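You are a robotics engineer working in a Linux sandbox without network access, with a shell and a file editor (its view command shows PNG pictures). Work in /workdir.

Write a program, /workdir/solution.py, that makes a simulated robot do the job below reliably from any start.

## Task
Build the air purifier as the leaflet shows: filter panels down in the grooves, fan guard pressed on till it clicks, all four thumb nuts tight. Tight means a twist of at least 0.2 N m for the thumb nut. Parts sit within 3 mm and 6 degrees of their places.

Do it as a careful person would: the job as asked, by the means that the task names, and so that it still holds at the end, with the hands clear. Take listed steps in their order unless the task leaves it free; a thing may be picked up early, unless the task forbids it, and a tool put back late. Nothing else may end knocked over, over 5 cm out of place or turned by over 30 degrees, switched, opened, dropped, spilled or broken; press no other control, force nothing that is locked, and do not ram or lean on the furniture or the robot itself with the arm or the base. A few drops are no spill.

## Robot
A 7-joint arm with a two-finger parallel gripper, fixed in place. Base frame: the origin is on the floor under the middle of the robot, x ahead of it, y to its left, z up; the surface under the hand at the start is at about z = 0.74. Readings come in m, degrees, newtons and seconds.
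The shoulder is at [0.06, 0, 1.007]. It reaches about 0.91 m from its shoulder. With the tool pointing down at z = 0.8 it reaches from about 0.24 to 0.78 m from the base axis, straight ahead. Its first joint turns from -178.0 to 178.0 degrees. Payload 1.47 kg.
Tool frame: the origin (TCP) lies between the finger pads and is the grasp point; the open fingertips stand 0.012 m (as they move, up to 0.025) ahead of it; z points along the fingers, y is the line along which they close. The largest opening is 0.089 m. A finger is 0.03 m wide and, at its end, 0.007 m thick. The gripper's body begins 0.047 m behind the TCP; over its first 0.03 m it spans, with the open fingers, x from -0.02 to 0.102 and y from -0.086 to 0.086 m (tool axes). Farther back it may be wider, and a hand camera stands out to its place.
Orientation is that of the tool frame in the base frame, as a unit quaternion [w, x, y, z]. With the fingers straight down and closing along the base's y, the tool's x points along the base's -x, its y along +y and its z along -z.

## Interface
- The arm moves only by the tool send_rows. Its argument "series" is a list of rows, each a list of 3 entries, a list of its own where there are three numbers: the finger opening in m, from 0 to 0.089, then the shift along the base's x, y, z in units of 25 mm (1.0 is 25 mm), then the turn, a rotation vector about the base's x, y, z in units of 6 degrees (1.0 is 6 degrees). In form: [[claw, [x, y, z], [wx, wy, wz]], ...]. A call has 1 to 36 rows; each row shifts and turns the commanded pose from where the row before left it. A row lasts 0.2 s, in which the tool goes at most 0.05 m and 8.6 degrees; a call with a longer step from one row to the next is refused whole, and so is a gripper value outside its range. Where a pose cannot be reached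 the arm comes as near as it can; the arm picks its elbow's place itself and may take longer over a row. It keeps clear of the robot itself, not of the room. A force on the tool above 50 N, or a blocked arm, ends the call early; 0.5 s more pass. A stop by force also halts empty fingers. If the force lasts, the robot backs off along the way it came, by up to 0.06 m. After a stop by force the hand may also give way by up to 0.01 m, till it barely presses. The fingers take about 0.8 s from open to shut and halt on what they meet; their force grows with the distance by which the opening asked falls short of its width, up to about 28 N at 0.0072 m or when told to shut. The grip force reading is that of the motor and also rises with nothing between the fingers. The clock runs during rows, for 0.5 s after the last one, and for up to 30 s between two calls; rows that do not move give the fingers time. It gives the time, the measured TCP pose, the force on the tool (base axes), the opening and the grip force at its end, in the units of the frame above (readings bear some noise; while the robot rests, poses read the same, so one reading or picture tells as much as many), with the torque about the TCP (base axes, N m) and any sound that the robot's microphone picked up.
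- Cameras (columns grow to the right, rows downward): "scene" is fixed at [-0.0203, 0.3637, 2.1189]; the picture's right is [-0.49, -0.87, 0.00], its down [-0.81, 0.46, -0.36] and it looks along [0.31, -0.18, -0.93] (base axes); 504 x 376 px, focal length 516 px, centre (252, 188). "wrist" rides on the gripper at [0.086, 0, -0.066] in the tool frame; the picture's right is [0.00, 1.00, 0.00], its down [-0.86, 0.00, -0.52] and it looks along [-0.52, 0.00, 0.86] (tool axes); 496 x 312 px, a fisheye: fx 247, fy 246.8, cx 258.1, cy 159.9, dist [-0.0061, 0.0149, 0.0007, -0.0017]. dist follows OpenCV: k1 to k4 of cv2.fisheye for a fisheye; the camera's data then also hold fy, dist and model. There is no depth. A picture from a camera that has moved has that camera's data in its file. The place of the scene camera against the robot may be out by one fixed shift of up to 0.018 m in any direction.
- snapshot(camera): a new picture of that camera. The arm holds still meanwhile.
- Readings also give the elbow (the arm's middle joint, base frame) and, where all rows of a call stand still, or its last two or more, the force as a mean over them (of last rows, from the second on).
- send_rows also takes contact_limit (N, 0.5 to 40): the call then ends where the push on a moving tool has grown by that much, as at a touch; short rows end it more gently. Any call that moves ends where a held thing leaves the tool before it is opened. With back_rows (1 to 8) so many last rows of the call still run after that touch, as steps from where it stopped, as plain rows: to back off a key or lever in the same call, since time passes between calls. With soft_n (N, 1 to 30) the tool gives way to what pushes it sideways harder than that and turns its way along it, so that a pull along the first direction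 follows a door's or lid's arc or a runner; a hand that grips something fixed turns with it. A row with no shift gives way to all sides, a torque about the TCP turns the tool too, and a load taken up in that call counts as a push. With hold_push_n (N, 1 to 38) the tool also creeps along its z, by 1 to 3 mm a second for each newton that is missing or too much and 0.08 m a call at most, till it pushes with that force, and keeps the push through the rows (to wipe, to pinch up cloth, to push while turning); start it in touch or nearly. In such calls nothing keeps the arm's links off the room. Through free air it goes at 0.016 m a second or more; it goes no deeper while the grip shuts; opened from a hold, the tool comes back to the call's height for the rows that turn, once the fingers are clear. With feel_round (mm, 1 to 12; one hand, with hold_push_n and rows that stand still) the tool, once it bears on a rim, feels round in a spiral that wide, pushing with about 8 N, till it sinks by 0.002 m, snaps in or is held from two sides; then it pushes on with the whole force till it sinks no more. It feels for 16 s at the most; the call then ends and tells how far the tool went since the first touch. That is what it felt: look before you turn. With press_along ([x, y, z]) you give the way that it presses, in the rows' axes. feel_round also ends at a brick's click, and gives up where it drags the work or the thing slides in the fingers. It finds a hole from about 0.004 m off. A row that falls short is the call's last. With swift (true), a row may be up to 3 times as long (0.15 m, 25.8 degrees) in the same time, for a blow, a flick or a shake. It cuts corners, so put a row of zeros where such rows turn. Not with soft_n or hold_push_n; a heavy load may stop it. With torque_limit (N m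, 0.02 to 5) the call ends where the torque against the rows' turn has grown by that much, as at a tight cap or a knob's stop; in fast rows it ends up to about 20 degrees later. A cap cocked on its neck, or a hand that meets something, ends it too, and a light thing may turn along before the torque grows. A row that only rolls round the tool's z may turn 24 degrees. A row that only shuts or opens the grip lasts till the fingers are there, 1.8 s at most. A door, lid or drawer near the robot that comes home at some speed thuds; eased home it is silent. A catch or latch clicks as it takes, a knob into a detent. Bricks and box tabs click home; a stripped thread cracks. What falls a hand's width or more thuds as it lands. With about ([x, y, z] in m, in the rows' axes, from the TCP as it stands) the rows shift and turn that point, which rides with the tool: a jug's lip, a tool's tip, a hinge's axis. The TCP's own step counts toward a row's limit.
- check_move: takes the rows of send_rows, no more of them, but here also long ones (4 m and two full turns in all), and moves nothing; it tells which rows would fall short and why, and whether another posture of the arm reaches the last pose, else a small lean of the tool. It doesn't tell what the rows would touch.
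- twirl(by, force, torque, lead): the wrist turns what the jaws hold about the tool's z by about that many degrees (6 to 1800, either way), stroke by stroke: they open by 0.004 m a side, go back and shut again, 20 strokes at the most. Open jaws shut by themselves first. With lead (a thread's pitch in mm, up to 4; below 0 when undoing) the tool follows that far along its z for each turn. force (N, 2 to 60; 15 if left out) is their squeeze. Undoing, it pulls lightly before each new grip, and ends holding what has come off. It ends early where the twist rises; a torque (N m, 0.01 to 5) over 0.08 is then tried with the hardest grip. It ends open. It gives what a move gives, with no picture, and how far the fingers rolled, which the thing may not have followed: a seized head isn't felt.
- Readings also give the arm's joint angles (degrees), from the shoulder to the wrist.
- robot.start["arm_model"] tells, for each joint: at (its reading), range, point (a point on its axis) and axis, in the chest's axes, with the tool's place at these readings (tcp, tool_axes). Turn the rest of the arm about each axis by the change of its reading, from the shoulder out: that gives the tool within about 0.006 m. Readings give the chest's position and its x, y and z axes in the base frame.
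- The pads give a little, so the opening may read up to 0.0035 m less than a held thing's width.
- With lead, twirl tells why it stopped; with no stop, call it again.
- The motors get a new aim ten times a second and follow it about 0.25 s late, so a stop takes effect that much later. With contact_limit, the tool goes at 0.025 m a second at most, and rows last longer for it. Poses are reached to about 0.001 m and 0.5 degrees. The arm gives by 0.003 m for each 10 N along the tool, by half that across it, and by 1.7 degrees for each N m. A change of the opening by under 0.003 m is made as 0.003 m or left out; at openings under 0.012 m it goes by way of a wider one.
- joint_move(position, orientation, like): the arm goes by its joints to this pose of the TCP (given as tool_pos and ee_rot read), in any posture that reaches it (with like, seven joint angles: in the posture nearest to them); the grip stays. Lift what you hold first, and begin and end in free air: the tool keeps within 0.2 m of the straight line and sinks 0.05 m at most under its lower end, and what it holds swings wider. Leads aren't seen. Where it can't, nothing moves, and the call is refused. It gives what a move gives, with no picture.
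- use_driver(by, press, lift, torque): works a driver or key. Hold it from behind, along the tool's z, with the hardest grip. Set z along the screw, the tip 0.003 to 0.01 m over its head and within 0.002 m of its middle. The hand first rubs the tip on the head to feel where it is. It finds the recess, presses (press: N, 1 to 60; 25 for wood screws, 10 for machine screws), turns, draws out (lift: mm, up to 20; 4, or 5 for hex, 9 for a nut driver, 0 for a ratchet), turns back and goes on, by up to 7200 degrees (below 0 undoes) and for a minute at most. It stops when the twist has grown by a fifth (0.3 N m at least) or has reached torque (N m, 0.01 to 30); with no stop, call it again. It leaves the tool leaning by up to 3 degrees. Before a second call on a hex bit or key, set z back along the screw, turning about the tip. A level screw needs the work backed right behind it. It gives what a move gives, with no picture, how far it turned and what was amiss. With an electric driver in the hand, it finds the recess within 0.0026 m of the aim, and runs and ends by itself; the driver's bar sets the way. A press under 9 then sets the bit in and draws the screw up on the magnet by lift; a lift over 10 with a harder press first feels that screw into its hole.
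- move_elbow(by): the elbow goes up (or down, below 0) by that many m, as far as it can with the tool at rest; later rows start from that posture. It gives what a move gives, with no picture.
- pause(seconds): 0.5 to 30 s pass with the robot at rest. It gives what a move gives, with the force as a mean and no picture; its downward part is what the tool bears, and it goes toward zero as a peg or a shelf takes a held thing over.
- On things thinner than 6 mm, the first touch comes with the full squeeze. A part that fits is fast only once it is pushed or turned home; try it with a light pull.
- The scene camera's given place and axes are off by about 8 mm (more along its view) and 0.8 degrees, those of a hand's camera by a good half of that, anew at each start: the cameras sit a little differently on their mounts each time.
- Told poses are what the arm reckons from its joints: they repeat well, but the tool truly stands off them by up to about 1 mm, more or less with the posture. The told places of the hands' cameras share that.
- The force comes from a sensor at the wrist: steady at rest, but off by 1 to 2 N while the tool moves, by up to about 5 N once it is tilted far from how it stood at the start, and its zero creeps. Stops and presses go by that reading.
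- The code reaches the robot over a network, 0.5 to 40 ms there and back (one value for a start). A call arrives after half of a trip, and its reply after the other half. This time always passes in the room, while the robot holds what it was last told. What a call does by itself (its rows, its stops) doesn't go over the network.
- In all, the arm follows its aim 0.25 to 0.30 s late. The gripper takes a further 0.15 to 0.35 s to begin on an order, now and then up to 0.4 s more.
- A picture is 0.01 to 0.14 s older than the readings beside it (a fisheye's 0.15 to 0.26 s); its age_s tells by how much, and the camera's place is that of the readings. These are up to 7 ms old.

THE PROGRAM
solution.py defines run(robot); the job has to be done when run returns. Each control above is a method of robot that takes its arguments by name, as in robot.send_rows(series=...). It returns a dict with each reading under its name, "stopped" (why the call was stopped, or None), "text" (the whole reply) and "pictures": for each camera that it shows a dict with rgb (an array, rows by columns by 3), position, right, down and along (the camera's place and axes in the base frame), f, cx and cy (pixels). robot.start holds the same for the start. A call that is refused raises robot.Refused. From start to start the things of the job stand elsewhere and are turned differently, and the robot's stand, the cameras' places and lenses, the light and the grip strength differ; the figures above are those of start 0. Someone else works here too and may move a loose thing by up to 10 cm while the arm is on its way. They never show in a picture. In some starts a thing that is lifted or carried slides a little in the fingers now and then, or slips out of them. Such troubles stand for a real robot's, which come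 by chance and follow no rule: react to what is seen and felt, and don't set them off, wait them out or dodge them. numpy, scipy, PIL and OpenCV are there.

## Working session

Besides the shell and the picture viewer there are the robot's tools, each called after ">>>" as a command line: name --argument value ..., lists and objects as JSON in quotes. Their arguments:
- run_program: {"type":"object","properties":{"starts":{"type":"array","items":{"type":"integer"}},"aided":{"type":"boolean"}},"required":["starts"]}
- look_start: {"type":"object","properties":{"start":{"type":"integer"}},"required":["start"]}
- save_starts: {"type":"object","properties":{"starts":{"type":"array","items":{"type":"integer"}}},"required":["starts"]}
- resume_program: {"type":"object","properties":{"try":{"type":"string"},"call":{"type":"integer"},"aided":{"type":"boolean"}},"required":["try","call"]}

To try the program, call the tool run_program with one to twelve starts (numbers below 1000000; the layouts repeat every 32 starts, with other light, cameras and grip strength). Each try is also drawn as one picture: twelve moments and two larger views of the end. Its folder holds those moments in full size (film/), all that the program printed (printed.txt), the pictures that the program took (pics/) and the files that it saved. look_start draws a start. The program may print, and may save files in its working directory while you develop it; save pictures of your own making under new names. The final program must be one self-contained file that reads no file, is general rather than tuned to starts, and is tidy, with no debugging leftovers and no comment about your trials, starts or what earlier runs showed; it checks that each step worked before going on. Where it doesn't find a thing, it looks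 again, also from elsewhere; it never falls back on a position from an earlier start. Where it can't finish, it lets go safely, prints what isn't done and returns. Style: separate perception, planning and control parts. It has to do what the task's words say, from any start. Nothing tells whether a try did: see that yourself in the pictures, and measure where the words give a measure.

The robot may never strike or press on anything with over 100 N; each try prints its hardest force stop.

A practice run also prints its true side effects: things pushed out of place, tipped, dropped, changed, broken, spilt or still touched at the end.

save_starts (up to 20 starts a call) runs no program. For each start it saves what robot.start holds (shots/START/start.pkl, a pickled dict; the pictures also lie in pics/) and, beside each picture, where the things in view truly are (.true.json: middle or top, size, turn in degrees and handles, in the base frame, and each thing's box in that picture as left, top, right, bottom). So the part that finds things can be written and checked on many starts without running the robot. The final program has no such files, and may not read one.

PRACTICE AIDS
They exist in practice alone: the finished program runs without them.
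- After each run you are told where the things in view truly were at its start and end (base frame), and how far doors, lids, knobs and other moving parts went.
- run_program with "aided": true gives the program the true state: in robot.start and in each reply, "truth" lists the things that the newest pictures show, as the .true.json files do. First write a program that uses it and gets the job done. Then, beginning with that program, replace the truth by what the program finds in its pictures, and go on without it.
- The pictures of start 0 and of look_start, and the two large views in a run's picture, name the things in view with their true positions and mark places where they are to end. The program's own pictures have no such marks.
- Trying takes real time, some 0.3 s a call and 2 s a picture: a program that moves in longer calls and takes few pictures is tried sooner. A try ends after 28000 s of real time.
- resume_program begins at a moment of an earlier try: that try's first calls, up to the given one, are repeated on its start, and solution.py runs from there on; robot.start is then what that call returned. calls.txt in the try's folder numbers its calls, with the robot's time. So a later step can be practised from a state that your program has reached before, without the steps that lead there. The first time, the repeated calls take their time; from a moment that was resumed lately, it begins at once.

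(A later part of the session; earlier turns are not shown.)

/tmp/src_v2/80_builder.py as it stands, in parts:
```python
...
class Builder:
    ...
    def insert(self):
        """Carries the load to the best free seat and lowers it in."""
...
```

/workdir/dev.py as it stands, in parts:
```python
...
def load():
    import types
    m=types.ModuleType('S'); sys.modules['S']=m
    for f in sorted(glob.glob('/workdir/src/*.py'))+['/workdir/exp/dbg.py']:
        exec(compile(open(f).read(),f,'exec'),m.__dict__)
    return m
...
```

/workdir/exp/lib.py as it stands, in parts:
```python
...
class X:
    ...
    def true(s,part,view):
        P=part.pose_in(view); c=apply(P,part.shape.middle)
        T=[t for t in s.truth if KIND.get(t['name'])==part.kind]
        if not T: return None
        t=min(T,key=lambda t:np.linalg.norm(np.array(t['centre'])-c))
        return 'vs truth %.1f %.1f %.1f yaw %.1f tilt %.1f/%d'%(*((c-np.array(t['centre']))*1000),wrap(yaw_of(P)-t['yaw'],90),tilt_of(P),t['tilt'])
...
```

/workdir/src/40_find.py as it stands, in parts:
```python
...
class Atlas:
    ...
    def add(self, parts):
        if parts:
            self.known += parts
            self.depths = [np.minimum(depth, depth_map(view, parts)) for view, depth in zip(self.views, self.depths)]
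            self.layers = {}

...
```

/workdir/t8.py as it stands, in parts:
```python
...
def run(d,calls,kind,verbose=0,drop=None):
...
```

```bash
cd /workdir && cat src/70_arm.py src/99_run.py exp/dbg.py
```

```text
# ======================================================================================
# Control: the arm, the gripper and the wrist camera
# ======================================================================================

OPEN = 0.089


class Arm:
    """Sends poses as rows and keeps track of the pose that the robot has been told."""

    def __init__(self, robot):
        self.robot, self.reading = robot, robot.start
        self.aim, self.checks = self.tool, 1
        self.opening, self.sounds = OPEN, []
        self.mount = Mount(inverse(self.tool) @ camera_pose(robot.start["pictures"]["wrist"]))

    @property
    def tool(self):
        w, x, y, z = self.reading["ee_rot"]
        return pose(self.reading["tool_pos"], Rotation.from_quat([x, y, z, w]).as_matrix())

    @property
    def width(self):
        return self.reading["width"]

    @property
    def force(self):
        return np.array(self.reading.get("mean force", self.reading["ft_force"]))

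    @property
    def wrist(self):
        """The hand's turn from the middle of its range, on the side where the last joint is."""
        joint = self.reading["joint angles"][6]
        return wrap(wrist_angle(self.aim) + joint) - joint

    def look(self):
        return View(self.robot.snapshot(camera="wrist")["pictures"]["wrist"], self.mount, self.width)

    def follow(self, poses, rest=0, **options):
        """Goes through the poses and rests for some rows; tells why it was stopped, if it was."""
        poses = list(poses)
        poses += [poses[-1] if poses else self.aim] * rest
        for first in range(0, len(poses), 36):
            rows, aims = [], [self.aim]
            for target in poses[first:first + 36]:
                shift = np.round(target[:3, 3] - aims[-1][:3, 3], 4)
                rotation = np.round(np.degrees(rotvec(target @ inverse(aims[-1]))), 1)
                if np.abs(shift).max() < 1.5e-4 and np.abs(rotation).max() < 0.15:
                    shift, rotation = np.zeros(3), np.zeros(3)
                rows.append([float(self.opening), (shift / 0.025).tolist(), (rotation / 6).tolist()])
                aims.append(pose(aims[-1][:3, 3] + shift, turn(np.radians(rotation)) @ aims[-1][:3, :3]))
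            self.reading = self.robot.send_rows(series=rows, **options)
            self.aim, stopped = aims[-1], self.reading["stopped"]
            self.sounds.append(str(self.reading.get("heard", "")))
            touch = re.match(r"stopped in row (\d+).*lies on the row's line", stopped or "")
            if "soft_n" in options or "hold_push_n" in options or (stopped and not touch):
                self.lose_track()
            elif touch:
                self.aim = nearest_between(aims[int(touch[1]) - 1], aims[int(touch[1])], self.tool)
            elif "out of reach" in self.reading["text"]:
                self.lose_track()
            if stopped:
                return stopped
        return None

    def lose_track(self):
        self.aim, self.checks = self.tool, 0

    def regain_track(self):
        """In free air the tool stands where it was told to, which corrects the record of that."""
        self.checks = min(self.checks + 1, 3)
        off = self.tool @ inverse(self.aim)
        self.aim = pose(self.aim[:3, 3] + (self.tool[:3, 3] - self.aim[:3, 3]) / self.checks,
                        turn(rotvec(off) / self.checks) @ self.aim[:3, :3])

    def move(self, target, step=0.03, rest=1, **options):
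        """A straight move in free air."""
        stopped = self.follow(line(self.aim, target, step), rest, **options)
        self.regain_track()
        return stopped

    def travel(self, path):
        """Follows a path through free air, and puts the elbow back up if it has swung aside."""
        poses = [step for a, b in zip(path, path[1:]) for step in line(a, b, 0.03, 8.3)]
        stopped = self.follow(poses, rest=2)
        if not stopped:
            self.regain_track()
            aside = (np.array(self.reading["elbow"]) - SHOULDER) @ heading(bearing(self.aim[:3, 3]) + 90)
            if abs(aside) > 0.16:
                trace(" elbow", np.array(self.reading["elbow"]) * 1000, aside)  #dbg
                self.reading = self.robot.move_elbow(by=0.2)
                trace("   now", np.array(self.reading["elbow"]) * 1000, diff(self.tool, self.aim))  #dbg
        return stopped

    def lower(self, way, limit=3.0):
        """Goes straight down by so much, or till the push grows by the limit; tells if it touched."""
        return self.follow(line(self.aim, shifted(self.aim, -way * EZ), 0.002), contact_limit=limit)

    def grip(self, opening):
        if opening != self.opening:
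            self.opening = opening
            self.follow([], rest=2)

    def twirl(self, **options):
        self.reading = self.robot.twirl(**options)
        self.lose_track()
        self.opening = self.width
        return self.reading["stopped"]


def run(robot):
    builder = Builder(robot)
    for stage in (builder.build, builder.withdraw):
        try:
            stage()
        except (Mishap, robot.Refused) as trouble:
            print("Stopped:", trouble)
    undone = [name for kind, name in NAMES.items() if not builder.done(kind)]
    print("Not done: " + ", ".join(undone) if undone else "The air purifier is built.")
import pickle as _pickle, time as _time, traceback as _tb
_KIND={'purifier base':'base','corner post':'post','filter panel':'panel','fan deck':'deck','fan unit':'fan','fan guard':'guard','thumb nut':'nut'}
_OUT=[]; _LOG=[]; _TRUTH=[[]]
def trace(*a):
    if _OUT: print(*[(' '.join('%.1f'%v for v in x).join('[]') if isinstance(x,np.ndarray) else '%.2f'%x if isinstance(x,(float,np.floating)) else x) for x in a],file=_OUT[0],flush=True)
def six(m): return np.r_[m[:3,3]*1000,np.degrees(rotvec(m))]
def diff(a,b): return np.r_[(a[:3,3]-b[:3,3])*1000,np.degrees(rotvec(a@inverse(b)))]
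def versus(part):
    c=part.middle; T=[t for t in _TRUTH[0] if _KIND.get(t['name'])==part.kind]
    if not T: return ''
    t=min(T,key=lambda t:np.linalg.norm(np.array(t['centre'])-c))
    return 'vs truth %.1f %.1f %.1f yaw %.1f tilt %.1f/%d'%(*((c-np.array(t['centre']))*1000),0 if part.kind in ROUND else wrap(yaw_of(part.pose)-t['yaw'],90),tilt_of(part.pose),t['tilt'])
def state(a,stop=None):
    return '#%d t%d z%.1f off[%.1f %.1f %.1f] F[%.1f %.1f %.1f] w%.1f %s %s'%(_CALLS[0],a.reading['time_s'],(a.tool[2,3]-TABLE)*1000,*diff(a.tool,a.aim)[:3],*a.force,a.width*1000,(stop or '').replace('the force on the tool changed by as much as was asked','touch').split('; the commanded')[0][:110],a.reading.get('heard',''))
_CALLS=[0]
class _Spy:
    def __init__(s,r): s.r=r; s.start=r.start; s.Refused=r.Refused; _TRUTH[0]=r.start.get('truth',[])
    def __getattr__(s,n):
        def f(**k):
            out=getattr(s.r,n)(**k); _CALLS[0]+=1
            if out.get('truth'): _TRUTH[0]=out['truth']
            if out.get('heard'): trace('HEARD',out['heard'],_CALLS[0])
            return out
        return f
_look=Builder.look
def _logged_look(s):
    v=_look(s); _B[:]=[s]
    _LOG.append(dict(call=_CALLS[0],rgb=v.rgb.astype(np.uint8),told=v.told,width=s.arm.width,truth=_TRUTH[0],parts=[(p.kind,p.pose.copy(),p.seat) for p in s.scene.parts],held=[(p.kind,p.pose.copy()) for p in v.carried[1:]]))
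    return v
_B=[]; Builder.look=_logged_look
_run=run
def run(robot):
    _OUT.append(open('out.txt','w')); t0=_time.process_time()
    try: _run(_Spy(robot))
    except Exception: trace(_tb.format_exc()); print('CRASH')
    finally:
        trace('cpu',_time.process_time()-t0)
        if _B:
            m=_B[0].arm.mount; pic={k:v for k,v in robot.start['pictures']['wrist'].items() if k!='rgb'}
            _pickle.dump(dict(log=_LOG,told=m.told,error=m.error,pic=pic),open('log.pkl','wb'))
_CK=[]
def checkpoint(b,kind):
    a=b.arm; trace('STEP',kind,_CALLS[0])
    _CK.append(dict(call=_CALLS[0],kind=kind,aim=a.aim,opening=a.opening,error=a.mount.error,told=a.mount.told,parts=[(p.kind,p.pose,p.seat,p in b.finished) for p in b.scene.parts],racks=[p.pose for p in b.scene.racks],places=list(b.scene.places),pal=(b.scene.palette.table,list(b.scene.palette.samples))))
    _pickle.dump(_CK,open('ck.pkl','wb'))
```

```bash
cd /workdir && cat src/80_builder.py
```

```text
# ======================================================================================
# Control: looking round, picking, carrying and building in
# ======================================================================================

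NAMES = {"post": "corner posts", "panel": "filter panels", "deck": "fan deck", "fan": "fan unit",
         "guard": "fan guard", "nut": "thumb nuts"}          # in the leaflet's order
LOOKOUTS = ((0.48, 1.08), (0.56, 1.03), (0.38, 1.12))        # radius and height of the hand, for one survey after another
WHOLE_TABLE = (-0.35, -0.85), (1.05, 1.0)
LIGHT_PUSH, HARDEST_PRESS = 3.0, 44.0
PUSH_IN = {"post": 5.0, "panel": 5.0}                        # these rub on their way down
STIFFNESS = np.array([4000.0, 4000.0, 2400.0])               # of the arm, in N/m
NUT_PITCH, NUT_TORQUE = 1.0, 0.28
SPARE_STEPS = 12
CLEAR_HEIGHT = 1.03


class Mishap(Exception):
    """A step did not work; the place, if there is one, has to be looked over again."""

    def __init__(self, message, place=None):
        super().__init__(message)
        self.place = place


class Load:
    """A part in the hand: the grasp that was planned, and the tool's true pose in the part's frame."""

    def __init__(self, part, grasp, hold):
        self.part, self.grasp, self.hold = part, grasp, hold

    def at(self, tool):
        return self.part.at(tool @ inverse(self.hold))


class Builder:
    def __init__(self, robot):
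        self.arm, self.scene, self.load = Arm(robot), Scene(), None
        self.finished, self.surveys = [], 0

    # ---------------------------------------------------------------- moving and looking

    def relief(self, but=None):
        return Relief(self.scene.without(but) + self.scene.racks)

    def look(self):
        view = self.arm.look()
        if self.load:
            view.carried.append(self.load.at(view.tool))
        return view

    def check_load(self):
        if self.load and self.arm.width < 0.5 * self.load.grasp.width:
            lost, self.load = self.load.at(self.arm.tool), None
            raise Mishap(f"the {lost.kind} has slipped out of the fingers", lost.middle)

    def go(self, target):
        """Takes the hand, with its load, to a pose over the table."""
        points = hand_points(round(self.arm.width, 3))
        if self.load:
            low, high = self.load.part.shape.extent
            points = np.vstack([points, apply(inverse(self.load.hold), box_points(low / MM, high / MM, 12))])
        stopped = self.arm.travel(plan_route(self.arm.aim, drawn_in(target), self.arm.wrist, points, self.relief(), bool(self.load)))
        trace(" go", state(self.arm, stopped))  #dbg
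        self.check_load()
        if stopped:
            raise Mishap(f"the arm was stopped on its way: {stopped}", self.arm.tool[:3, 3])

    def look_from(self, angle, radius, height, wrist):
        self.go(tool_down(at_bearing(angle, radius, height), angle + 180 + wrist))
        if not self.load:
            self.arm.grip(OPEN)
        return self.look()

    def sweep(self, radius, height):
        """Pictures of the whole table, taken on the way to one end of it and then to the other."""
        angle, way, views = bearing(self.arm.aim[:3, 3]), -np.sign(self.arm.wrist) or 1.0, []
        for way in (way, -way):
            for _ in range(10):
                views.append(self.look_from(angle, radius, height, -90 * way))
                self.scene.palette.learn(views[-1])
                ahead = [at_bearing(angle + way * more, out, TABLE) for more in (22, 26, 30) for out in np.arange(0.35, 0.8, 0.04)]
                if not self.scene.palette.table_shows(views[-1], np.array(ahead)) or abs(angle + 18 * way) > 115:
                    break
                angle += 18 * way
        return views

    def look_round(self, place):
        """Pictures of a place from four sides."""
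        angle, radius, way = bearing(place), radius_of(place), np.sign(self.arm.wrist) or 1.0
        return [self.look_from(angle + side * np.degrees(back / max(radius, 0.4)), np.clip(radius + out, 0.3, 0.6), 1.03, 90 * side)
                for side, back, out in ((way, 0.12, -0.06), (way, -0.02, 0.06), (-way, -0.02, 0.06), (-way, 0.12, -0.06))]

    def calibrate(self, base):
        """Finds how the camera truly sits by looking at the base from four sides; no views if it is not the base."""
        way, mount = np.sign(self.arm.wrist) or 1.0, self.arm.mount
        views = [self.look_from(bearing(base.position), radius_of(base.position), 0.985, way * wrist)
                 for wrist in (130, 45, -45, -130)]
        fit = Fit([base], views, (), (20, 14, 8, 5, 3, 2), mount=mount)
        trace("calibration", fit.agreement, six(mount.error), versus(base))  #dbg
        if fit.agreement > 0.7:
            return views
        mount.error = np.eye(4)
        return []

    def survey(self):
        """Looks over the whole table, each time from elsewhere, for the parts that are not known."""
        scene, views = self.scene, self.sweep(*LOOKOUTS[self.surveys % len(LOOKOUTS)])
        self.surveys += 1
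        if scene.missing("base"):
            for base in find(Atlas(views, scene.palette, *WHOLE_TABLE), "base", 3, least=0.3):
                close = self.calibrate(base) if scene.missing("base") and 0.25 < radius_of(base.position) < 0.66 else []
                if close:
                    scene.parts.append(base)
                    scene.places.append(base.position[:2])
                    views += close
        if scene.missing("base"):
            raise Mishap("the base was not found")
        scene.take_in(views, *WHOLE_TABLE)
        trace("found", [(part.kind, versus(part)[9:24]) for part in scene.parts])  #dbg

    def review(self, place):
        """Looks again at what stands round a place."""
        views = self.look_round(place)
        if gap(place, self.scene.base.position) < 0.25:
            self.scene.find_assembly(views)
        self.scene.take_in(views, place - 0.36, place + 0.36)

    def locate_assembly(self, view):
        """Corrects the pose of what is built so far, with more pictures if the one does not fix it."""
        views, over = [view], self.arm.aim
        aside = 0.07 * over[:3, 1] * np.sign((self.scene.base.position - over[:3, 3]) @ over[:3, 1] + 1e-6)
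        for side in (1, -1, 0):
            if self.scene.correct_assembly(views, 0.0003):
                return
            if side:
                self.go(shifted(over, side * aside + 0.04 * EZ))
                views.append(self.look())
        if not self.scene.find_assembly(views + self.look_round(self.scene.base.position)):
            raise Mishap("the base is not where it was", self.scene.base.position)

    def locate_load(self):
        """Takes a picture and corrects how the part sits in the hand; returns the picture."""
        self.check_load()
        view = self.look()
        self.load.hold = inverse(self.scene.fit_held(view)) @ view.tool
        return view

    # ---------------------------------------------------------------- picking and putting down

    def choose(self, kind):
        """The loose part of the kind to take next, and the grasp for it. One that lies on the base comes first."""
        options = []
        for part in self.scene.loose(kind):
            cost, grasp, part.pose = plan_grasp(part, self.scene.free_seats(kind), self.relief(but=part))
            options.append((cost - 100 * (gap(part.middle, self.scene.base.position) < 0.11), grasp, part))
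        cost, grasp, part = min(options, key=lambda option: option[0])
        trace(kind, cost, part.position * 1000, "tilt", tilt_of(part.pose), "lean", grasp and np.degrees(lean_of(part.pose @ grasp.hold)))  #dbg
        if grasp is None:
            raise Mishap(f"no {kind} can be reached", part.position)
        return part, grasp

    def pick(self, part, grasp):
        arm, scene = self.arm, self.scene

        def over(clearance):
            return backed_off(part.pose @ grasp.hold, part, clearance)

        def give_up(reason):
            arm.grip(grasp.opening)
            arm.move(over(0.02), step=0.01)
            raise Mishap(f"the fingers did not {reason} the {part.kind}", part.position)

        arm.grip(grasp.opening)
        self.go(over(0.014))
        if not scene.confirm(part, [self.look()], (10, 6, 3, 2)):
            raise Mishap(f"the {part.kind} is not where it was", part.position)
        arm.move(over(0.006), rest=0)
        stopped = arm.follow(line(arm.aim, part.pose @ grasp.hold, 0.004), rest=1, contact_limit=4)
        trace(" down", state(arm, stopped))  #dbg
        if stopped or scene.confirm(part, [self.look()]) is False:
            give_up("get round")
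        arm.grip(0.0)
        trace(" shut", state(arm))  #dbg
        if not -0.004 < arm.width - grasp.width < 0.005:
            give_up("close on")
        scene.parts.remove(part)
        self.load = Load(part, grasp, inverse(squeezed(part, arm.tool, grasp)) @ arm.tool)
        trace("  hold", diff(self.load.hold, grasp.hold), versus(self.load.at(arm.tool)))  #dbg

    def let_go(self, place):
        """Opens the fingers, draws them off and takes the part as standing at the place."""
        arm, part, grasp = self.arm, self.load.part, self.load.grasp
        self.load, part.pose = None, place
        self.scene.parts.append(part)
        arm.grip(grasp.opening)
        arm.move(backed_off(arm.aim, part, 0.02), step=0.01)
        return part

    def put_down(self):
        """Stands the load on a free spot of the table, well within reach."""
        arm, load = self.arm, self.load
        place = free_spot(load.at(arm.tool), load.hold, load.grasp, self.scene.spots(), self.relief())
        if place is None:
            raise Mishap(f"there is no free spot for the {load.part.kind}")
        self.go(shifted(place @ load.hold, 0.025 * EZ))
        self.locate_load()
        arm.move(shifted(place @ load.hold, 0.012 * EZ))
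        stopped = arm.lower(0.022)
        trace(" put down", state(arm, stopped))  #dbg
        self.check_load()
        self.let_go(shifted(place, (TABLE - load.part.at(place).corners[:, 2].min()) * EZ))

    # ---------------------------------------------------------------- building in

    def insert(self):
        """Carries the load to the best free seat and lowers it in."""
        arm, scene, load, kind = self.arm, self.scene, self.load, self.load.part.kind
        cost, seat, yaw = best_placing(kind, load.hold, load.grasp, scene.free_seats(kind), self.relief())
        if cost == np.inf:
            return self.put_down()

        def place():
            return scene.free_seats(kind)[seat] @ upright(0, 0, RESTS_AT[kind], yaw)

        def over(clearance):
            return shifted(place() @ load.hold, (ENTRY[kind] - RESTS_AT[kind] + clearance) * EZ)

        self.go(over(0.022))
        self.locate_assembly(self.locate_load())
        if gap(arm.aim[:3, 3], over(0)[:3, 3]) > 0.02:
            self.go(over(0.022))
        arm.move(over(0.010))
        self.locate_load()
        arm.move(over(0.004), rest=3)
        if not self.work_in(place()):
            arm.move(shifted(arm.aim, (over(0.02)[2, 3] - arm.aim[2, 3]) * EZ), step=0.004)
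            raise Mishap(f"the {kind} did not go in", scene.base.position)
        part = self.let_go(place())
        part.seat = seat
        self.inspect(part)

    def work_in(self, place):
        """Lowers the load onto its place. Where it catches, slides it about under a light push till it sinks."""
        arm, load = self.arm, self.load
        unloaded, lowest, centre, stroke = arm.force, np.inf, np.zeros(3), 0
        while stroke < len(STROKES):
            if arm.force[2] - unloaded[2] < LIGHT_PUSH / 2:
                stopped = arm.lower(load.at(arm.aim).position[2] - place[2, 3] + 0.004, PUSH_IN.get(load.part.kind, LIGHT_PUSH))
                trace(" lowered", state(arm, stopped))  #dbg
            self.check_load()
            if arm.tool[2, 3] < lowest - 0.002:
                wedged = self.give_way(unloaded, 1.5)
                aimed = inverse(place) @ load.at(arm.aim).pose
                lowest, centre, stroke = arm.tool[2, 3], np.array([*aimed[:2, 3], yaw_of(aimed)]), 0
                if self.is_down(place):
                    return True
                if wedged:
                    continue
            elif stroke % 8 == 4 and self.is_down(place):
                return True
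            x, y, yaw = centre + STROKES[stroke]
            target = place @ upright(x, y, 0, yaw) @ load.hold
            self.slide(target, unloaded)
            centre[:2] += 0.5 * ((arm.aim[:3, 3] - target[:3, 3]) @ place[:3, :2])
            stroke += 1
        return False

    def is_down(self, place):
        """Whether the load is as low as its place, allowing that it may have slid in the fingers."""
        def height():
            return self.load.at(self.arm.tool).corners[::2, 2].max() - place[2, 3]

        if height() < 0.016:
            self.locate_load()
        trace(" height", height() * 1000)  #dbg
        return height() < 0.0033 and (self.load.part.kind != "nut" or self.held_sideways())

    def slide(self, target, unloaded):
        """Slides the load to a pose over the target under a light push, and gives way to what blocks it."""
        arm, load = self.arm, self.load
        deeper = (LIGHT_PUSH - arm.force[2] + unloaded[2]) / STIFFNESS[2]
        if abs(deeper) > 0.0004:
            arm.follow([shifted(arm.aim, -np.clip(deeper, -0.002, 0.0015) * EZ)])
        target = shifted(target, (load.at(arm.aim).position[2] - load.at(target).position[2]) * EZ)
        stopped = arm.follow(line(arm.aim, target, 0.0006, 0.3), rest=2, contact_limit=3.5)
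        trace("  slide", arm.force - unloaded, state(arm, stopped))  #dbg
        self.give_way(unloaded, 2.5)

    def give_way(self, unloaded, least):
        """Yields to a sideways push on the tool if it is that hard, and tells so."""
        sideways = (self.arm.force - unloaded) * (1, 1, 0)
        if np.linalg.norm(sideways) > least:
            self.arm.follow([shifted(self.arm.aim, sideways / STIFFNESS)], rest=2)
            trace("   gave way", self.arm.force - unloaded)  #dbg
        return np.linalg.norm(sideways) > least

    def held_sideways(self):
        """Whether something holds the load from two sides, as a rod does a nut."""
        arm, middle, pushes = self.arm, self.arm.aim, []
        for side in (1, -1):
            arm.follow(line(arm.aim, shifted(middle, side * 0.0021 * middle[:3, 1]), 0.0007), rest=3)
            pushes.append(arm.force @ middle[:3, 1])
        arm.follow(line(arm.aim, middle, 0.0007), rest=2)
        trace("  sideways", np.array(pushes), state(arm))  #dbg
        return pushes[1] - pushes[0] > 3.0

    def inspect(self, part):
        """Checks that a part sits in its place, from more sides if one picture does not show so."""
        views = [self.look()]
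        self.scene.correct_assembly(views, 0.0005)
        if self.scene.sits(part, views):
            return
        views = self.look_round(part.position)
        self.scene.correct_assembly(views, 0.0005)
        if not self.scene.sits(part, views):
            self.scene.parts.remove(part)
            raise Mishap(f"the {part.kind} does not sit in its place", part.position)

    def come_over(self, part, height):
        """Takes the upright hand to a height over a built-in part, turned as suits the arm, and finds the part anew."""
        arm, grasp = self.arm, GRASPS[part.kind][0]
        if gap(arm.aim[:3, 3], part.position) > 0.005:
            yaw = best_placing(part.kind, grasp.hold, grasp, {0: part.pose}, self.relief(but=part))[2]
            self.go(backed_off(part.pose @ upright(0, 0, 0, yaw) @ grasp.hold, part, 0.02))
            arm.grip(grasp.opening)
            self.scene.correct_assembly([self.look()], 0.0005)
        return tool_down(part.position + height * EZ, tool_yaw(arm.aim))

    def press(self, guard):
        """Presses on the guard's knob, harder and harder, till it clicks."""
        arm = self.arm
        knob = self.come_over(guard, guard.shape.extent[1][2] + fingertip_reach(0.0))
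        arm.grip(0.0)
        arm.move(shifted(knob, 0.008 * EZ), rest=3)
        unloaded = arm.force
        arm.sounds.clear()
        arm.lower(0.012, 4)
        for _ in range(30):
            push = arm.force - unloaded
            trace(" press", state(arm))  #dbg
            if any(arm.sounds) or push[2] > HARDEST_PRESS or (arm.reading["stopped"] and push[2] > 20):
                break
            arm.follow([shifted(arm.aim, 0.7 * push * (1, 1, 0) / STIFFNESS - EZ * (0.003 if push[2] < 30 else 0.0015))], rest=2)
        arm.move(shifted(knob, 0.03 * EZ), step=0.008)
        if not any(arm.sounds):
            raise Mishap("the guard did not click")

    def tighten(self, nut):
        """Screws down a nut that sits on its rod, till the twist has risen to the torque."""
        arm, stopped = self.arm, None
        arm.grip(GRASPS["nut"][0].opening)
        round_it = self.come_over(nut, fingertip_reach(0.026) + 0.0035)
        arm.move(shifted(round_it, 0.018 * EZ))
        if arm.follow(line(arm.aim, round_it, 0.004), rest=1, contact_limit=4):
            arm.move(shifted(round_it, 0.03 * EZ), step=0.01)
            raise Mishap("the fingers did not get round the nut", nut.position)
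        for _ in range(5):
            if not stopped:
                stopped = arm.twirl(by=1440, lead=NUT_PITCH, torque=NUT_TORQUE)
                trace(" twirl", arm.reading["fingers rolled"], arm.reading["strokes"], state(arm), stopped)  #dbg
        arm.grip(GRASPS["nut"][0].opening)
        arm.move(shifted(arm.aim, 0.035 * EZ), step=0.01)
        if "rose to the torque" not in (stopped or ""):
            self.scene.parts.remove(nut)
            raise Mishap(f"the nut did not get tight: {stopped}", nut.position)

    def fasten(self, part):
        """Presses or screws home a part that needs it, and checks that it has gone down."""
        if part.kind in ("guard", "nut"):
            (self.press if part.kind == "guard" else self.tighten)(part)
            part.pose = shifted(part.pose, -RESTS_AT[part.kind] * EZ)
            self.inspect(part)
        self.finished.append(part)

    # ---------------------------------------------------------------- the whole job

    def done(self, kind):
        return sum(part in self.finished for part in self.scene.all(kind)) == len(SEATS[kind])

    def next_step(self, kind):
        scene = self.scene
        checkpoint(self, kind)  #dbg
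        unfastened = [part for part in scene.all(kind) if part.seat is not None and part not in self.finished]
        if unfastened:
            self.fasten(unfastened[0])
        elif not scene.loose(kind):
            self.survey()
            if not scene.loose(kind) and scene.free_seats(kind):
                raise Mishap(f"no {kind} was found")
        else:
            part, grasp = self.choose(kind)
            self.pick(part, grasp)
            (self.insert if grasp.firm else self.put_down)()

    def recover(self, mishap):
        """Frees the hand and looks at what has become of things."""
        trace("MISHAP", mishap)  #dbg
        try:
            if self.load:
                self.put_down()
            if mishap.place is not None and not self.scene.missing("base"):
                self.review(mishap.place)
        except Mishap as further:
            if self.load:
                raise
            self.recover(further)

    def build(self):
        for kind in NAMES:
            steps, last = 0, "it took too many steps"
            while not self.done(kind):
                steps += 1
                if steps > 3 * len(SEATS[kind]) + SPARE_STEPS:
                    raise Mishap(last)
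                try:
                    self.next_step(kind)
                except Mishap as mishap:
                    last = str(mishap)
                    self.recover(mishap)

    def withdraw(self):
        """Sets down what the hand still holds, if need be right below it, and takes the hand clear."""
        arm = self.arm
        if self.load:
            try:
                self.put_down()
            except Mishap:
                if self.load:
                    arm.lower(self.load.at(arm.aim).corners[:, 2].min() - TABLE + 0.015)
                    self.let_go(self.load.at(arm.tool).pose)
        arm.move(at_height(arm.aim, max(arm.aim[2, 3], CLEAR_HEIGHT)))
```

```bash
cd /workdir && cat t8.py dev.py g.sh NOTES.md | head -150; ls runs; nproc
```

```text
import dev,numpy as np,sys,time,pickle,io
S=dev.load()
def run(d,calls,kind,verbose=0,drop=None):
    V=dev.logged(S,d); views=[V[c] for c in calls]; pal=S.Palette()
    for c in sorted(V)[:12]: pal.learn(V[c])
    S._TRUTH[0]=[t for v in views for t in v.truth]
    out=io.StringIO(); S._OUT[:]=[out]
    c=np.mean([v.tool[:3,3] for v in views],0); t0=time.time()
    at=S.Atlas(views,pal,c-0.4,c+0.4); known=[p for p in views[-1].parts if not (drop and p.kind==kind and p.seat is None)]; at.add(known)
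    F=S.find_anyhow(at,kind,[])
    if verbose: print('\n'.join(l[11:] for l in sorted(out.getvalue().splitlines(),key=lambda l:-float(l.split()[4]))[:verbose]))
    print(d,calls[0],kind,'%.1fs'%(time.time()-t0),[(p.askew,S.versus(p)[9:]) for p in F])
    return views,F,known
if __name__=='__main__':
    V=dev.logged(S,'017_start6'); print([c for c in V if 378<c<392 or 670<c<735])
import pickle, numpy as np, cv2
from PIL import Image
def sheet(ims, path, cols=2, scale=2, gain=1.0):
    ims=[cv2.resize(np.clip(i.astype(np.float32)*gain,0,255).astype(np.uint8),None,fx=scale,fy=scale,interpolation=cv2.INTER_CUBIC) if scale!=1 else i for i in ims]
    h=max(i.shape[0] for i in ims); w=max(i.shape[1] for i in ims)
    rows=(len(ims)+cols-1)//cols
    W=np.zeros((rows*h,cols*w,3),np.uint8)
    for k,i in enumerate(ims):
        W[(k//cols)*h:(k//cols)*h+i.shape[0],(k%cols)*w:(k%cols)*w+i.shape[1]]=i
    Image.fromarray(W).save(path)

import glob, sys
def load():
    import types
    m=types.ModuleType('S'); sys.modules['S']=m
    for f in sorted(glob.glob('/workdir/src/*.py'))+['/workdir/exp/dbg.py']:
        exec(compile(open(f).read(),f,'exec'),m.__dict__)
    return m
KIND={'purifier base':'base','corner post':'post','filter panel':'panel','fan deck':'deck','fan unit':'fan','fan guard':'guard','thumb nut':'nut'}
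def truth_parts(S,truth):
    return [S.Part(KIND[t['name']],S.upright(t['centre'][0],t['centre'][1],t['foot_top_z'][0],t['yaw'])) for t in truth if t['name'] in KIND]
def overlay(S,view,parts,others=None,scale=3,reach=3,gain=1.0,crop=None):
    im=cv2.resize(np.clip(view.rgb*gain,0,255).astype(np.uint8),None,fx=scale,fy=scale,interpolation=cv2.INTER_CUBIC)
    for p in parts:
        pts,px,n,look=S.visible_edges(view,p,parts if others is None else others)
        if not len(px): continue
        off,ok=S.find_edges(view,px,n,look,reach)
        for q,o,k in zip(px,off,ok):
            c=(0,255,0) if k and abs(o)<0.8 else ((255,160,0) if k else (255,0,0))
            cv2.circle(im,tuple(int(v) for v in np.round(((q+0.5)*scale-0.5)*8)),10,c,-1,cv2.LINE_AA,3)
    if crop is not None:
        im=im[crop[1]*scale:crop[3]*scale,crop[0]*scale:crop[2]*scale]
    return im

def logged(S,d):
    G=pickle.load(open(glob.glob(f'/workdir/runs/{d}/log.pkl')[0],'rb')); m=S.Mount(G['told']); m.error=G['error']; out={}
    for e in G['log']:
        P=[]
        for k,p,seat in e['parts']:
            q=S.Part(k,p); q.seat=seat; P.append(q)
        T=e['told']; v=S.View(dict(G['pic'],rgb=e['rgb'],position=T[:3,3],right=T[:3,0],down=T[:3,1],along=T[:3,2]),m,e['width'])
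        v.carried+=[S.Part(k,p) for k,p in e['held']]; v.parts=P; v.truth=e['truth']; out[e['call']]=v
    return out
#!/bin/bash
# g.sh run pattern
grep -nE "${2:-MISHAP|HEARD|calibration|Error|elbow|cpu}" runs/$1/out.txt | cut -c1-${3:-150}
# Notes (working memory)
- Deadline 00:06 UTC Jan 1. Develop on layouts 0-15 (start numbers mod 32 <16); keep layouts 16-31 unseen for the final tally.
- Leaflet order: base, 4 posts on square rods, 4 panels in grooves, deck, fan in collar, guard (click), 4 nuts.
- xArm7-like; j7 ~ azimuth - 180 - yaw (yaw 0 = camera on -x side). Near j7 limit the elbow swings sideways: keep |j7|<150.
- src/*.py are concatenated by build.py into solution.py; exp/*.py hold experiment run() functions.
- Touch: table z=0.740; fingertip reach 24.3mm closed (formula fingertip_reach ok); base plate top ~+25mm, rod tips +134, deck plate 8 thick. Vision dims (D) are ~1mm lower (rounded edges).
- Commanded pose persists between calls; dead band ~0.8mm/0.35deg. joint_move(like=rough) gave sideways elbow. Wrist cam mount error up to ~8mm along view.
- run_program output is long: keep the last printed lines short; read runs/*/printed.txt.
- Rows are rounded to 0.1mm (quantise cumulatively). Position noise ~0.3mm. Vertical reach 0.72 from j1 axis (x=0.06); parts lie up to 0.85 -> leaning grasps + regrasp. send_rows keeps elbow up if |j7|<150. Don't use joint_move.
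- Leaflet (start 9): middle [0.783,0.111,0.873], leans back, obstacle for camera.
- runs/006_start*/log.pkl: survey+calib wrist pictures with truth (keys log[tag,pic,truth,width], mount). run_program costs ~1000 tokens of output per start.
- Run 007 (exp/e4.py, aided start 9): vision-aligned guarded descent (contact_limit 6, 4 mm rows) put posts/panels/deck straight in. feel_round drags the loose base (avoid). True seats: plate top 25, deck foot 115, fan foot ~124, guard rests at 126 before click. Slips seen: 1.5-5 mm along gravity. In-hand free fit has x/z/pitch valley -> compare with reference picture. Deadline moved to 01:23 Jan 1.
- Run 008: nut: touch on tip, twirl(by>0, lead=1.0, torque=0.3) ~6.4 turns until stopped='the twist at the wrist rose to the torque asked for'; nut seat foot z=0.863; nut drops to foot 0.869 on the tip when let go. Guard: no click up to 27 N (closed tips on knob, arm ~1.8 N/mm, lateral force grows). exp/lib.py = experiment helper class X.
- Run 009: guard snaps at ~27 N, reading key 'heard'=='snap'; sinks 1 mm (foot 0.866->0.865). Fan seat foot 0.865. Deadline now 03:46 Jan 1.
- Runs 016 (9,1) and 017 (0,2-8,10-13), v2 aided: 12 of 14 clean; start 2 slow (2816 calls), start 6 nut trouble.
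002_start9
003_start9
004_start9
005_start9
006_start0
006_start1
006_start10
006_start13
006_start15
006_start2
006_start3
006_start4
006_start6
006_start8
007_start9
008_start9
009_start9
010_start9
011_start0
011_start1
011_start2
011_start3
011_start4
011_start5
011_start6
011_start7
012_start9
013_start9
014_start9
015_start9
016_start1
016_start9
017_start0
017_start10
017_start11
017_start12
017_start13
017_start2
017_start3
017_start4
017_start5
017_start6
017_start7
017_start8
2
```

```bash
cd /workdir && cat > tmp/a1.py <<'E'
import sys; sys.path.insert(0,'/workdir')
from t8 import *
run('017_start6',[381,383,385,387],'nut',8,True)
run('017_start6',[682,684,686,688],'nut',8,True)
run('017_start6',[718,720,722,724],'nut',8,True)
run('017_start6',[726,728,730,732],'nut',8,True)
E
time python tmp/a1.py 2>&1 | cut -c1-170
```

```text
nut False 3.46 0.83 250 [625.6 261.9 749.7] vs truth 0.6 -0.1 -1.3 yaw 0.0 tilt 41.4/42
nut False 3.42 0.82 247 [625.6 261.9 749.7] vs truth 0.6 -0.1 -1.3 yaw 0.0 tilt 41.5/42
nut True 2.63 0.62 154 [627.5 263.1 748.0] vs truth 2.5 1.1 -3.0 yaw 0.0 tilt 180.0/42
nut True 2.62 0.62 154 [627.5 263.2 748.0] vs truth 2.5 1.2 -3.0 yaw 0.0 tilt 180.0/42
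nut True 2.81 0.61 173 [627.1 262.7 748.0] vs truth 2.1 0.7 -3.0 yaw 0.0 tilt 0.0/42
nut True 3.12 0.59 168 [627.0 261.3 751.4] vs truth 2.0 -0.7 0.4 yaw 0.0 tilt 42.0/42
nut False 3.16 0.55 167 [628.5 263.6 751.0] vs truth 3.5 1.6 0.0 yaw 0.0 tilt 56.6/42
nut True 2.78 0.54 133 [623.1 263.5 753.3] vs truth -1.9 1.5 2.3 yaw 0.0 tilt 90.0/42
017_start6 381 nut 5.3s [(True, '0.6 -0.1 -1.3 yaw 0.0 tilt 41.4/42')]
nut True 1.68 0.62 66 [373.4 196.0 748.0] vs truth 1.4 1.0 -3.0 yaw 0.0 tilt 180.0/42
nut True 1.55 0.62 77 [372.3 197.0 751.4] vs truth 0.3 2.0 0.4 yaw 0.0 tilt 42.0/42
nut False 6.10 0.46 45 [26.3 161.8 929.7] vs truth -156.7 -168.2 58.7 yaw 0.0 tilt 84.0/0
nut False 3.40 0.46 21 [191.0 369.8 810.9] vs truth 8.0 39.8 -60.1 yaw 0.0 tilt 108.9/0
nut False 6.50 0.43 43 [24.8 161.2 929.4] vs truth -158.2 -168.8 58.4 yaw 0.0 tilt 75.0/0
nut False 4.52 0.43 13 [299.4 382.2 874.6] vs truth 37.4 -53.8 3.6 yaw 0.0 tilt 135.8/0
nut False 3.47 0.42 30 [197.5 368.7 800.4] vs truth 14.5 38.7 -70.6 yaw 0.0 tilt 77.0/0
nut False 3.47 0.41 22 [180.1 369.1 842.0] vs truth -2.9 39.1 -29.0 yaw 0.0 tilt 114.8/0
017_start6 682 nut 4.9s [(False, '0.3 2.0 0.4 yaw 0.0 tilt 42.0/42')]
nut False 13.89 0.87 188 [305.1 271.7 870.7] vs truth 0.1 -0.3 -0.3 yaw 0.0 tilt 178.3/180
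nut True 13.80 0.85 189 [305.1 271.6 871.1] vs truth 0.1 -0.4 0.1 yaw 0.0 tilt 180.0/180
nut False 13.82 0.78 159 [305.1 272.2 870.6] vs truth 0.1 0.2 -0.4 yaw 0.0 tilt 169.0/180
nut False 13.86 0.75 156 [304.7 272.2 870.5] vs truth -0.3 0.2 -0.5 yaw 0.0 tilt 166.6/180
nut False 13.64 0.75 154 [304.1 270.3 871.9] vs truth -0.9 -1.7 0.9 yaw 0.0 tilt 149.2/180
nut False 12.84 0.72 164 [307.0 271.4 872.1] vs truth 2.0 -0.6 1.1 yaw 0.0 tilt 138.2/180
nut False 13.20 0.71 144 [304.2 270.6 871.6] vs truth -0.8 -1.4 0.6 yaw 0.0 tilt 155.7/180
nut False 13.19 0.71 146 [304.4 270.7 871.4] vs truth -0.6 -1.3 0.4 yaw 0.0 tilt 158.8/180
017_start6 718 nut 5.0s [(False, '0.1 -0.4 0.1 yaw 0.0 tilt 180.0/180')]
nut False 13.72 0.84 193 [305.3 271.3 870.8] vs truth 0.3 -0.7 -0.2 yaw 0.0 tilt 176.7/180
nut True 14.03 0.83 196 [305.2 271.3 871.2] vs truth 0.2 -0.7 0.2 yaw 0.0 tilt 180.0/180
nut False 14.07 0.79 173 [305.0 271.7 870.8] vs truth -0.0 -0.3 -0.2 yaw 0.0 tilt 174.8/180
nut False 13.33 0.77 165 [305.2 271.4 871.4] vs truth 0.2 -0.6 0.4 yaw 0.0 tilt 168.2/180
nut False 13.80 0.73 165 [304.5 269.9 871.5] vs truth -0.5 -2.1 0.5 yaw 0.0 tilt 150.1/180
nut False 13.81 0.70 156 [304.2 270.7 871.2] vs truth -0.8 -1.3 0.2 yaw 0.0 tilt 157.5/180
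nut False 13.40 0.69 159 [304.3 270.6 871.3] vs truth -0.7 -1.4 0.3 yaw 0.0 tilt 156.7/180
nut False 13.12 0.63 170 [306.0 272.7 871.1] vs truth 1.0 0.7 0.1 yaw 0.0 tilt 143.7/180
017_start6 726 nut 6.1s [(False, '0.2 -0.7 0.2 yaw 0.0 tilt 180.0/180')]
real	0m23.788s
user	0m24.010s
sys	0m0.991s
```

```bash
cd /workdir && ls exp; cat exp/flatlib.py | head -60; cat kin.py; ls runs/017_start2; sed -n 300,330p runs/017_start2/calls.txt | cut -c1-150; grep -n "STEP\|elbow\|now" runs/017_start2/out.txt | head -60 | cut -c1-120
```

```text
dbg.py
e1.py
e2.py
e3.py
e4.py
e5.py
e6.py
flat0.py
flat1.py
flat2.py
flat3.py
flatlib.py
lib.py
def pan(robot):
    r=robot.snapshot(camera='wrist'); T=[t for t in r['truth'] if 'panel' in t['name'] and t['centre'][1]>0.34]
    return T[0] if T else None
def short(t): return t and (t['centre'],t['yaw'],t['tilt'],t['foot_top_z'])
_init=Arm.__init__
def _ai(s,robot):
    if 'wrist' not in robot.start['pictures']: robot.start=robot.snapshot(camera='wrist')
    _init(s,robot); s.opening=min(0.089,s.width)
Arm.__init__=_ai

def frame_of(t): return np.array([*t['centre'][:2],0.74]),t['yaw'],heading(t['yaw']),heading(t['yaw']+90)
def close_level(arm,ws):
    for w in ws:
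        d=fingertip_reach(w)-fingertip_reach(arm.opening); arm.opening=w; arm.follow([shifted(arm.aim,-arm.aim[:3,2]*d)],rest=4); trace(w*1000,state(arm),arm.reading['grip_force'])
import pickle,glob,numpy as np,dev
from scipy.optimize import least_squares
S=dev.load()
M=pickle.load(open(sorted(glob.glob('shots/*/start.pkl'))[0],'rb'))['arm_model']
AT=np.array(M['at']);P=np.array(M['point']);A=np.array(M['axis']);LO,HI=np.array(M['range']).T
T0=S.pose(M['tcp'],np.array(M['tool_axes']).T); CH=S.pose((0,0,1.0069))
def fk(q):
    T=np.eye(4); el=None
    for i in range(7):
        if i==3: el=S.apply(CH@T,P[3])
        T=T@S.pose(P[i],S.turn(A[i]*np.radians(q[i]-AT[i])))@S.pose(-P[i])
    return CH@T@T0,el
def ik(tool,elbow,q0):
    def r(q):
        T,e=fk(q); return np.r_[T[:3,3]-tool[:3,3],S.rotvec(T@S.inverse(tool))*0.3,(e-elbow)*0.3]
    s=least_squares(r,q0); return s.x,np.abs(s.fun).max()
if __name__=='__main__':
    V=dev.logged(S,'017_start2'); rng=np.random.default_rng(0); seen=set()
    for _ in range(30):
        q,e=ik(V[316].tool,np.array([.3171,.032,1.154]),rng.uniform(LO,HI))
        k=tuple(np.round(S.wrap(q)).astype(int))
        if e<0.004 and k not in seen: seen.add(k); print(*k,round(e,4))
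calls.txt
ck.pkl
film
film.png
log.pkl
out.txt
pics
printed.txt
solution.py
300 553.8 s send_rows
301 555.0 s send_rows
302 556.1 s send_rows
303 557.2 s send_rows
304 559.2 s send_rows
305 559.2 s snapshot
306 561.7 s send_rows
307 569.3 s send_rows
308 569.3 s snapshot
309 570.0 s send_rows
310 571.8 s send_rows
311 571.8 s snapshot
312 573.7 s send_rows
313 581.5 s send_rows
314 583.0 s send_rows
315 583.9 s move_elbow
316 583.9 s snapshot
317 584.8 s send_rows
318 585.6 s move_elbow
319 586.3 s send_rows
320 586.4 s snapshot
321 587.1 s send_rows
322 593.9 s send_rows
323 593.9 s snapshot
324 595.9 s send_rows
325 598.5 s send_rows
326 600.2 s send_rows
327 600.9 s send_rows
328 602.5 s send_rows
329 603.2 s send_rows
330 604.0 s send_rows
1:STEP post 0
27: elbow [14.8 217.1 1205.9] 0.18
28:   now [80.0 119.0 1279.1] [-0.3 0.3 0.3 -0.0 -0.1 -0.2]
71:STEP post 45
94:STEP post 70
95:STEP post 70
120:STEP post 95
121:STEP post 95
152:STEP post 128
153:STEP post 128
170:STEP post 145
171:STEP panel 145
188:STEP panel 163
189:STEP panel 163
206:STEP panel 180
207:STEP panel 180
228:STEP panel 201
229:STEP panel 201
250:STEP panel 222
251:STEP deck 222
277:STEP deck 248
278:STEP fan 248
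285: elbow [97.1 226.0 1197.0] 0.18
286:   now [117.2 100.1 1280.8] [-0.3 0.4 0.1 0.0 0.1 -0.1]
302:STEP fan 261
319:STEP fan 278
320:STEP guard 278
337:STEP guard 295
347:STEP nut 305
355: elbow [317.1 32.0 1154.1] -0.16
356:   now [317.1 32.0 1154.1] [-0.2 0.0 -0.1 0.0 0.0 0.0]
360: elbow [317.1 32.0 1154.1] -0.16
361:   now [317.1 32.0 1154.1] [0.1 0.0 0.0 0.0 0.0 0.0]
509: elbow [324.2 -91.1 1110.1] -0.21
510:   now [263.0 8.9 1224.3] [0.9 -0.3 0.1 0.1 -0.1 -0.0]
514: elbow [231.1 -18.0 1250.0] -0.16
515:   now [138.0 -2.0 1294.1] [-0.1 -0.6 -0.5 0.1 -0.1 -0.1]
519: elbow [10.0 217.9 1202.9] 0.20
520:   now [50.8 65.8 1297.1] [0.3 -0.2 -0.2 0.1 0.2 -0.1]
532:STEP nut 552
540: elbow [313.0 33.1 1161.0] -0.16
541:   now [313.0 33.1 1161.0] [-0.3 -0.1 -0.1 0.1 0.0 0.1]
545: elbow [315.0 33.1 1157.1] -0.16
546:   now [315.0 33.1 1157.1] [0.2 -0.1 -0.1 -0.0 -0.0 -0.0]
694: elbow [323.9 -92.8 1109.0] -0.21
695:   now [260.9 9.0 1226.0] [0.3 -0.1 0.3 0.0 -0.2 0.1]
699: elbow [234.1 -19.0 1248.0] -0.16
700:   now [104.1 10.9 1300.9] [0.1 0.2 -0.5 0.1 -0.1 -0.1]
704: elbow [9.2 196.9 1223.9] 0.19
705:   now [56.1 57.9 1299.1] [0.2 -0.0 -0.1 0.2 0.0 -0.1]
717:STEP nut 798
725: elbow [315.9 32.0 1156.0] -0.17
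726:   now [313.0 33.0 1160.1] [0.3 -0.1 0.6 0.0 0.0 -0.0]
730: elbow [313.0 33.0 1160.1] -0.16
731:   now [313.0 33.0 1160.1] [0.1 0.0 0.0 0.0 0.0 -0.0]
855: elbow [340.1 -49.0 1096.9] -0.18
856:   now [300.0 15.0 1183.0] [0.3 0.0 0.4 -0.1 -0.2 0.1]
860: elbow [248.8 -18.0 1235.9] -0.18
861:   now [106.0 11.9 1300.9] [-0.5 0.9 -0.6 -0.4 0.0 0.1]
865: elbow [8.9 206.1 1216.0] 0.20
```

```bash
cd /workdir && ls shots | tr '\n' ' '; python - <<'E'
import json,glob
f=sorted(glob.glob('shots/9/pics/*scene*.true.json')+glob.glob('shots/9/*scene*.true.json'))
print(f)
T=json.load(open(f[0]))
T=T if isinstance(T,list) else T[list(T)[0]]
seen=set()
for t in T:
    if t['name'] not in seen or 'panel' in t['name']: seen.add(t['name']); print({k:v for k,v in t.items() if k!='box'})
E
cat exp/flat3.py; cat runs/015_start9/out.txt | cut -c1-140 | head -50
```

```text
0 1 10 11 12 13 14 15 2 3 4 5 6 7 8 9 ['shots/9/pics/000_scene.true.json']
def run(robot):
    _OUT.append(open('out.txt','w')); robot=_Spy(robot); arm=Arm(robot)
    c,yaw,L,W=frame_of(pan(robot)); tip=fingertip_reach(0.089); arm.grip(0.089)
    def at(push,roll,z):
        R=tool_down((0,0,0),yaw)[:3,:3]@turn(EX*np.radians(roll)); a=c+(0.0445-push)*W+z*EZ
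        return pose(a-R@(0,0.0445,tip),R)
    arm.move(at(-0.004,8,0.03)); arm.move(at(-0.004,8,0.004),step=0.005); arm.move(at(0.003,8,0.004),step=0.001,rest=2)
    for r in (4,3,2,1,0): arm.move(at(0.003,r,0.004),rest=3); trace('roll',r,state(arm),arm.reading['grip_force'])
    arm.move(shifted(arm.aim,0.012*EZ),step=0.004,rest=3); trace('lift',state(arm),arm.reading['grip_force'],short(pan(robot)))
    for k in range(3): r=robot.pause(seconds=8); trace('wait',r['width'],r['grip_force'],r['ft_force'],short(pan(robot)))
    arm.grip(0.0); trace('shut',state(arm),arm.reading['grip_force'],short(pan(robot))); arm.follow([],rest=6); trace('shut',state(arm),arm.reading['grip_force'])
    arm.grip(0.089); trace('open',state(arm),arm.reading['grip_force'],short(pan(robot)))
    for k in range(2): r=robot.pause(seconds=8); trace('wait',r['width'],r['grip_force'],r['ft_force'],short(pan(robot)))
roll 4 #6 t34 z19.4 off[-0.2 -0.3 0.2] F[-0.1 0.0 -0.2] w88.7   0.10
roll 3 #7 t36 z19.0 off[0.1 0.1 0.5] F[-0.1 -0.3 0.8] w89.3   0.20
roll 2 #8 t37 z18.0 off[0.1 0.2 0.3] F[-0.0 0.3 2.0] w89.3   0.10
roll 1 #9 t38 z16.9 off[-0.1 0.3 0.1] F[0.1 0.1 0.7] w88.7   0.20
roll 0 #10 t40 z15.7 off[0.2 -0.5 -0.2] F[-0.5 0.1 0.1] w88.7   0.20
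lift #11 t42 z28.1 off[0.0 0.1 0.1] F[-0.2 0.1 -0.5] w88.7   0.10 ([0.363, 0.545, 0.758], 151.0, 90, [0.752, 0.764])
wait 0.09 0.70 [-0.1, 0.3, -0.5] ([0.363, 0.545, 0.757], 151.0, 90, [0.751, 0.763])
wait 0.09 0.20 [-0.4, 0.2, -0.6] ([0.363, 0.545, 0.756], 151.0, 90, [0.75, 0.762])
wait 0.09 0.10 [-0.2, 0.3, -0.6] ([0.363, 0.545, 0.755], 151.0, 90, [0.749, 0.761])
shut #19 t69 z28.0 off[0.0 0.1 0.0] F[-0.3 0.2 -0.2] w88.7   25.30 ([0.363, 0.545, 0.754], 151.0, 90, [0.748, 0.76])
shut #21 t71 z28.0 off[0.0 0.1 0.0] F[-0.3 0.2 -0.1] w88.7   25.30
open #22 t72 z27.9 off[0.0 0.1 -0.1] F[-0.3 0.2 -0.4] w88.7   0.20 ([0.363, 0.545, 0.753], 151.0, 90, [0.747, 0.76])
wait 0.09 0.10 [-0.2, 0.2, -0.3] ([0.363, 0.545, 0.746], 151.0, 90, [0.74, 0.752])
wait 0.09 0.10 [-0.2, 0.2, -0.1] ([0.363, 0.545, 0.746], 151.0, 90, [0.74, 0.752])Traceback (most recent call last):
  File "<stdin>", line 7, in <module>
TypeError: 'float' object is not iterable
```

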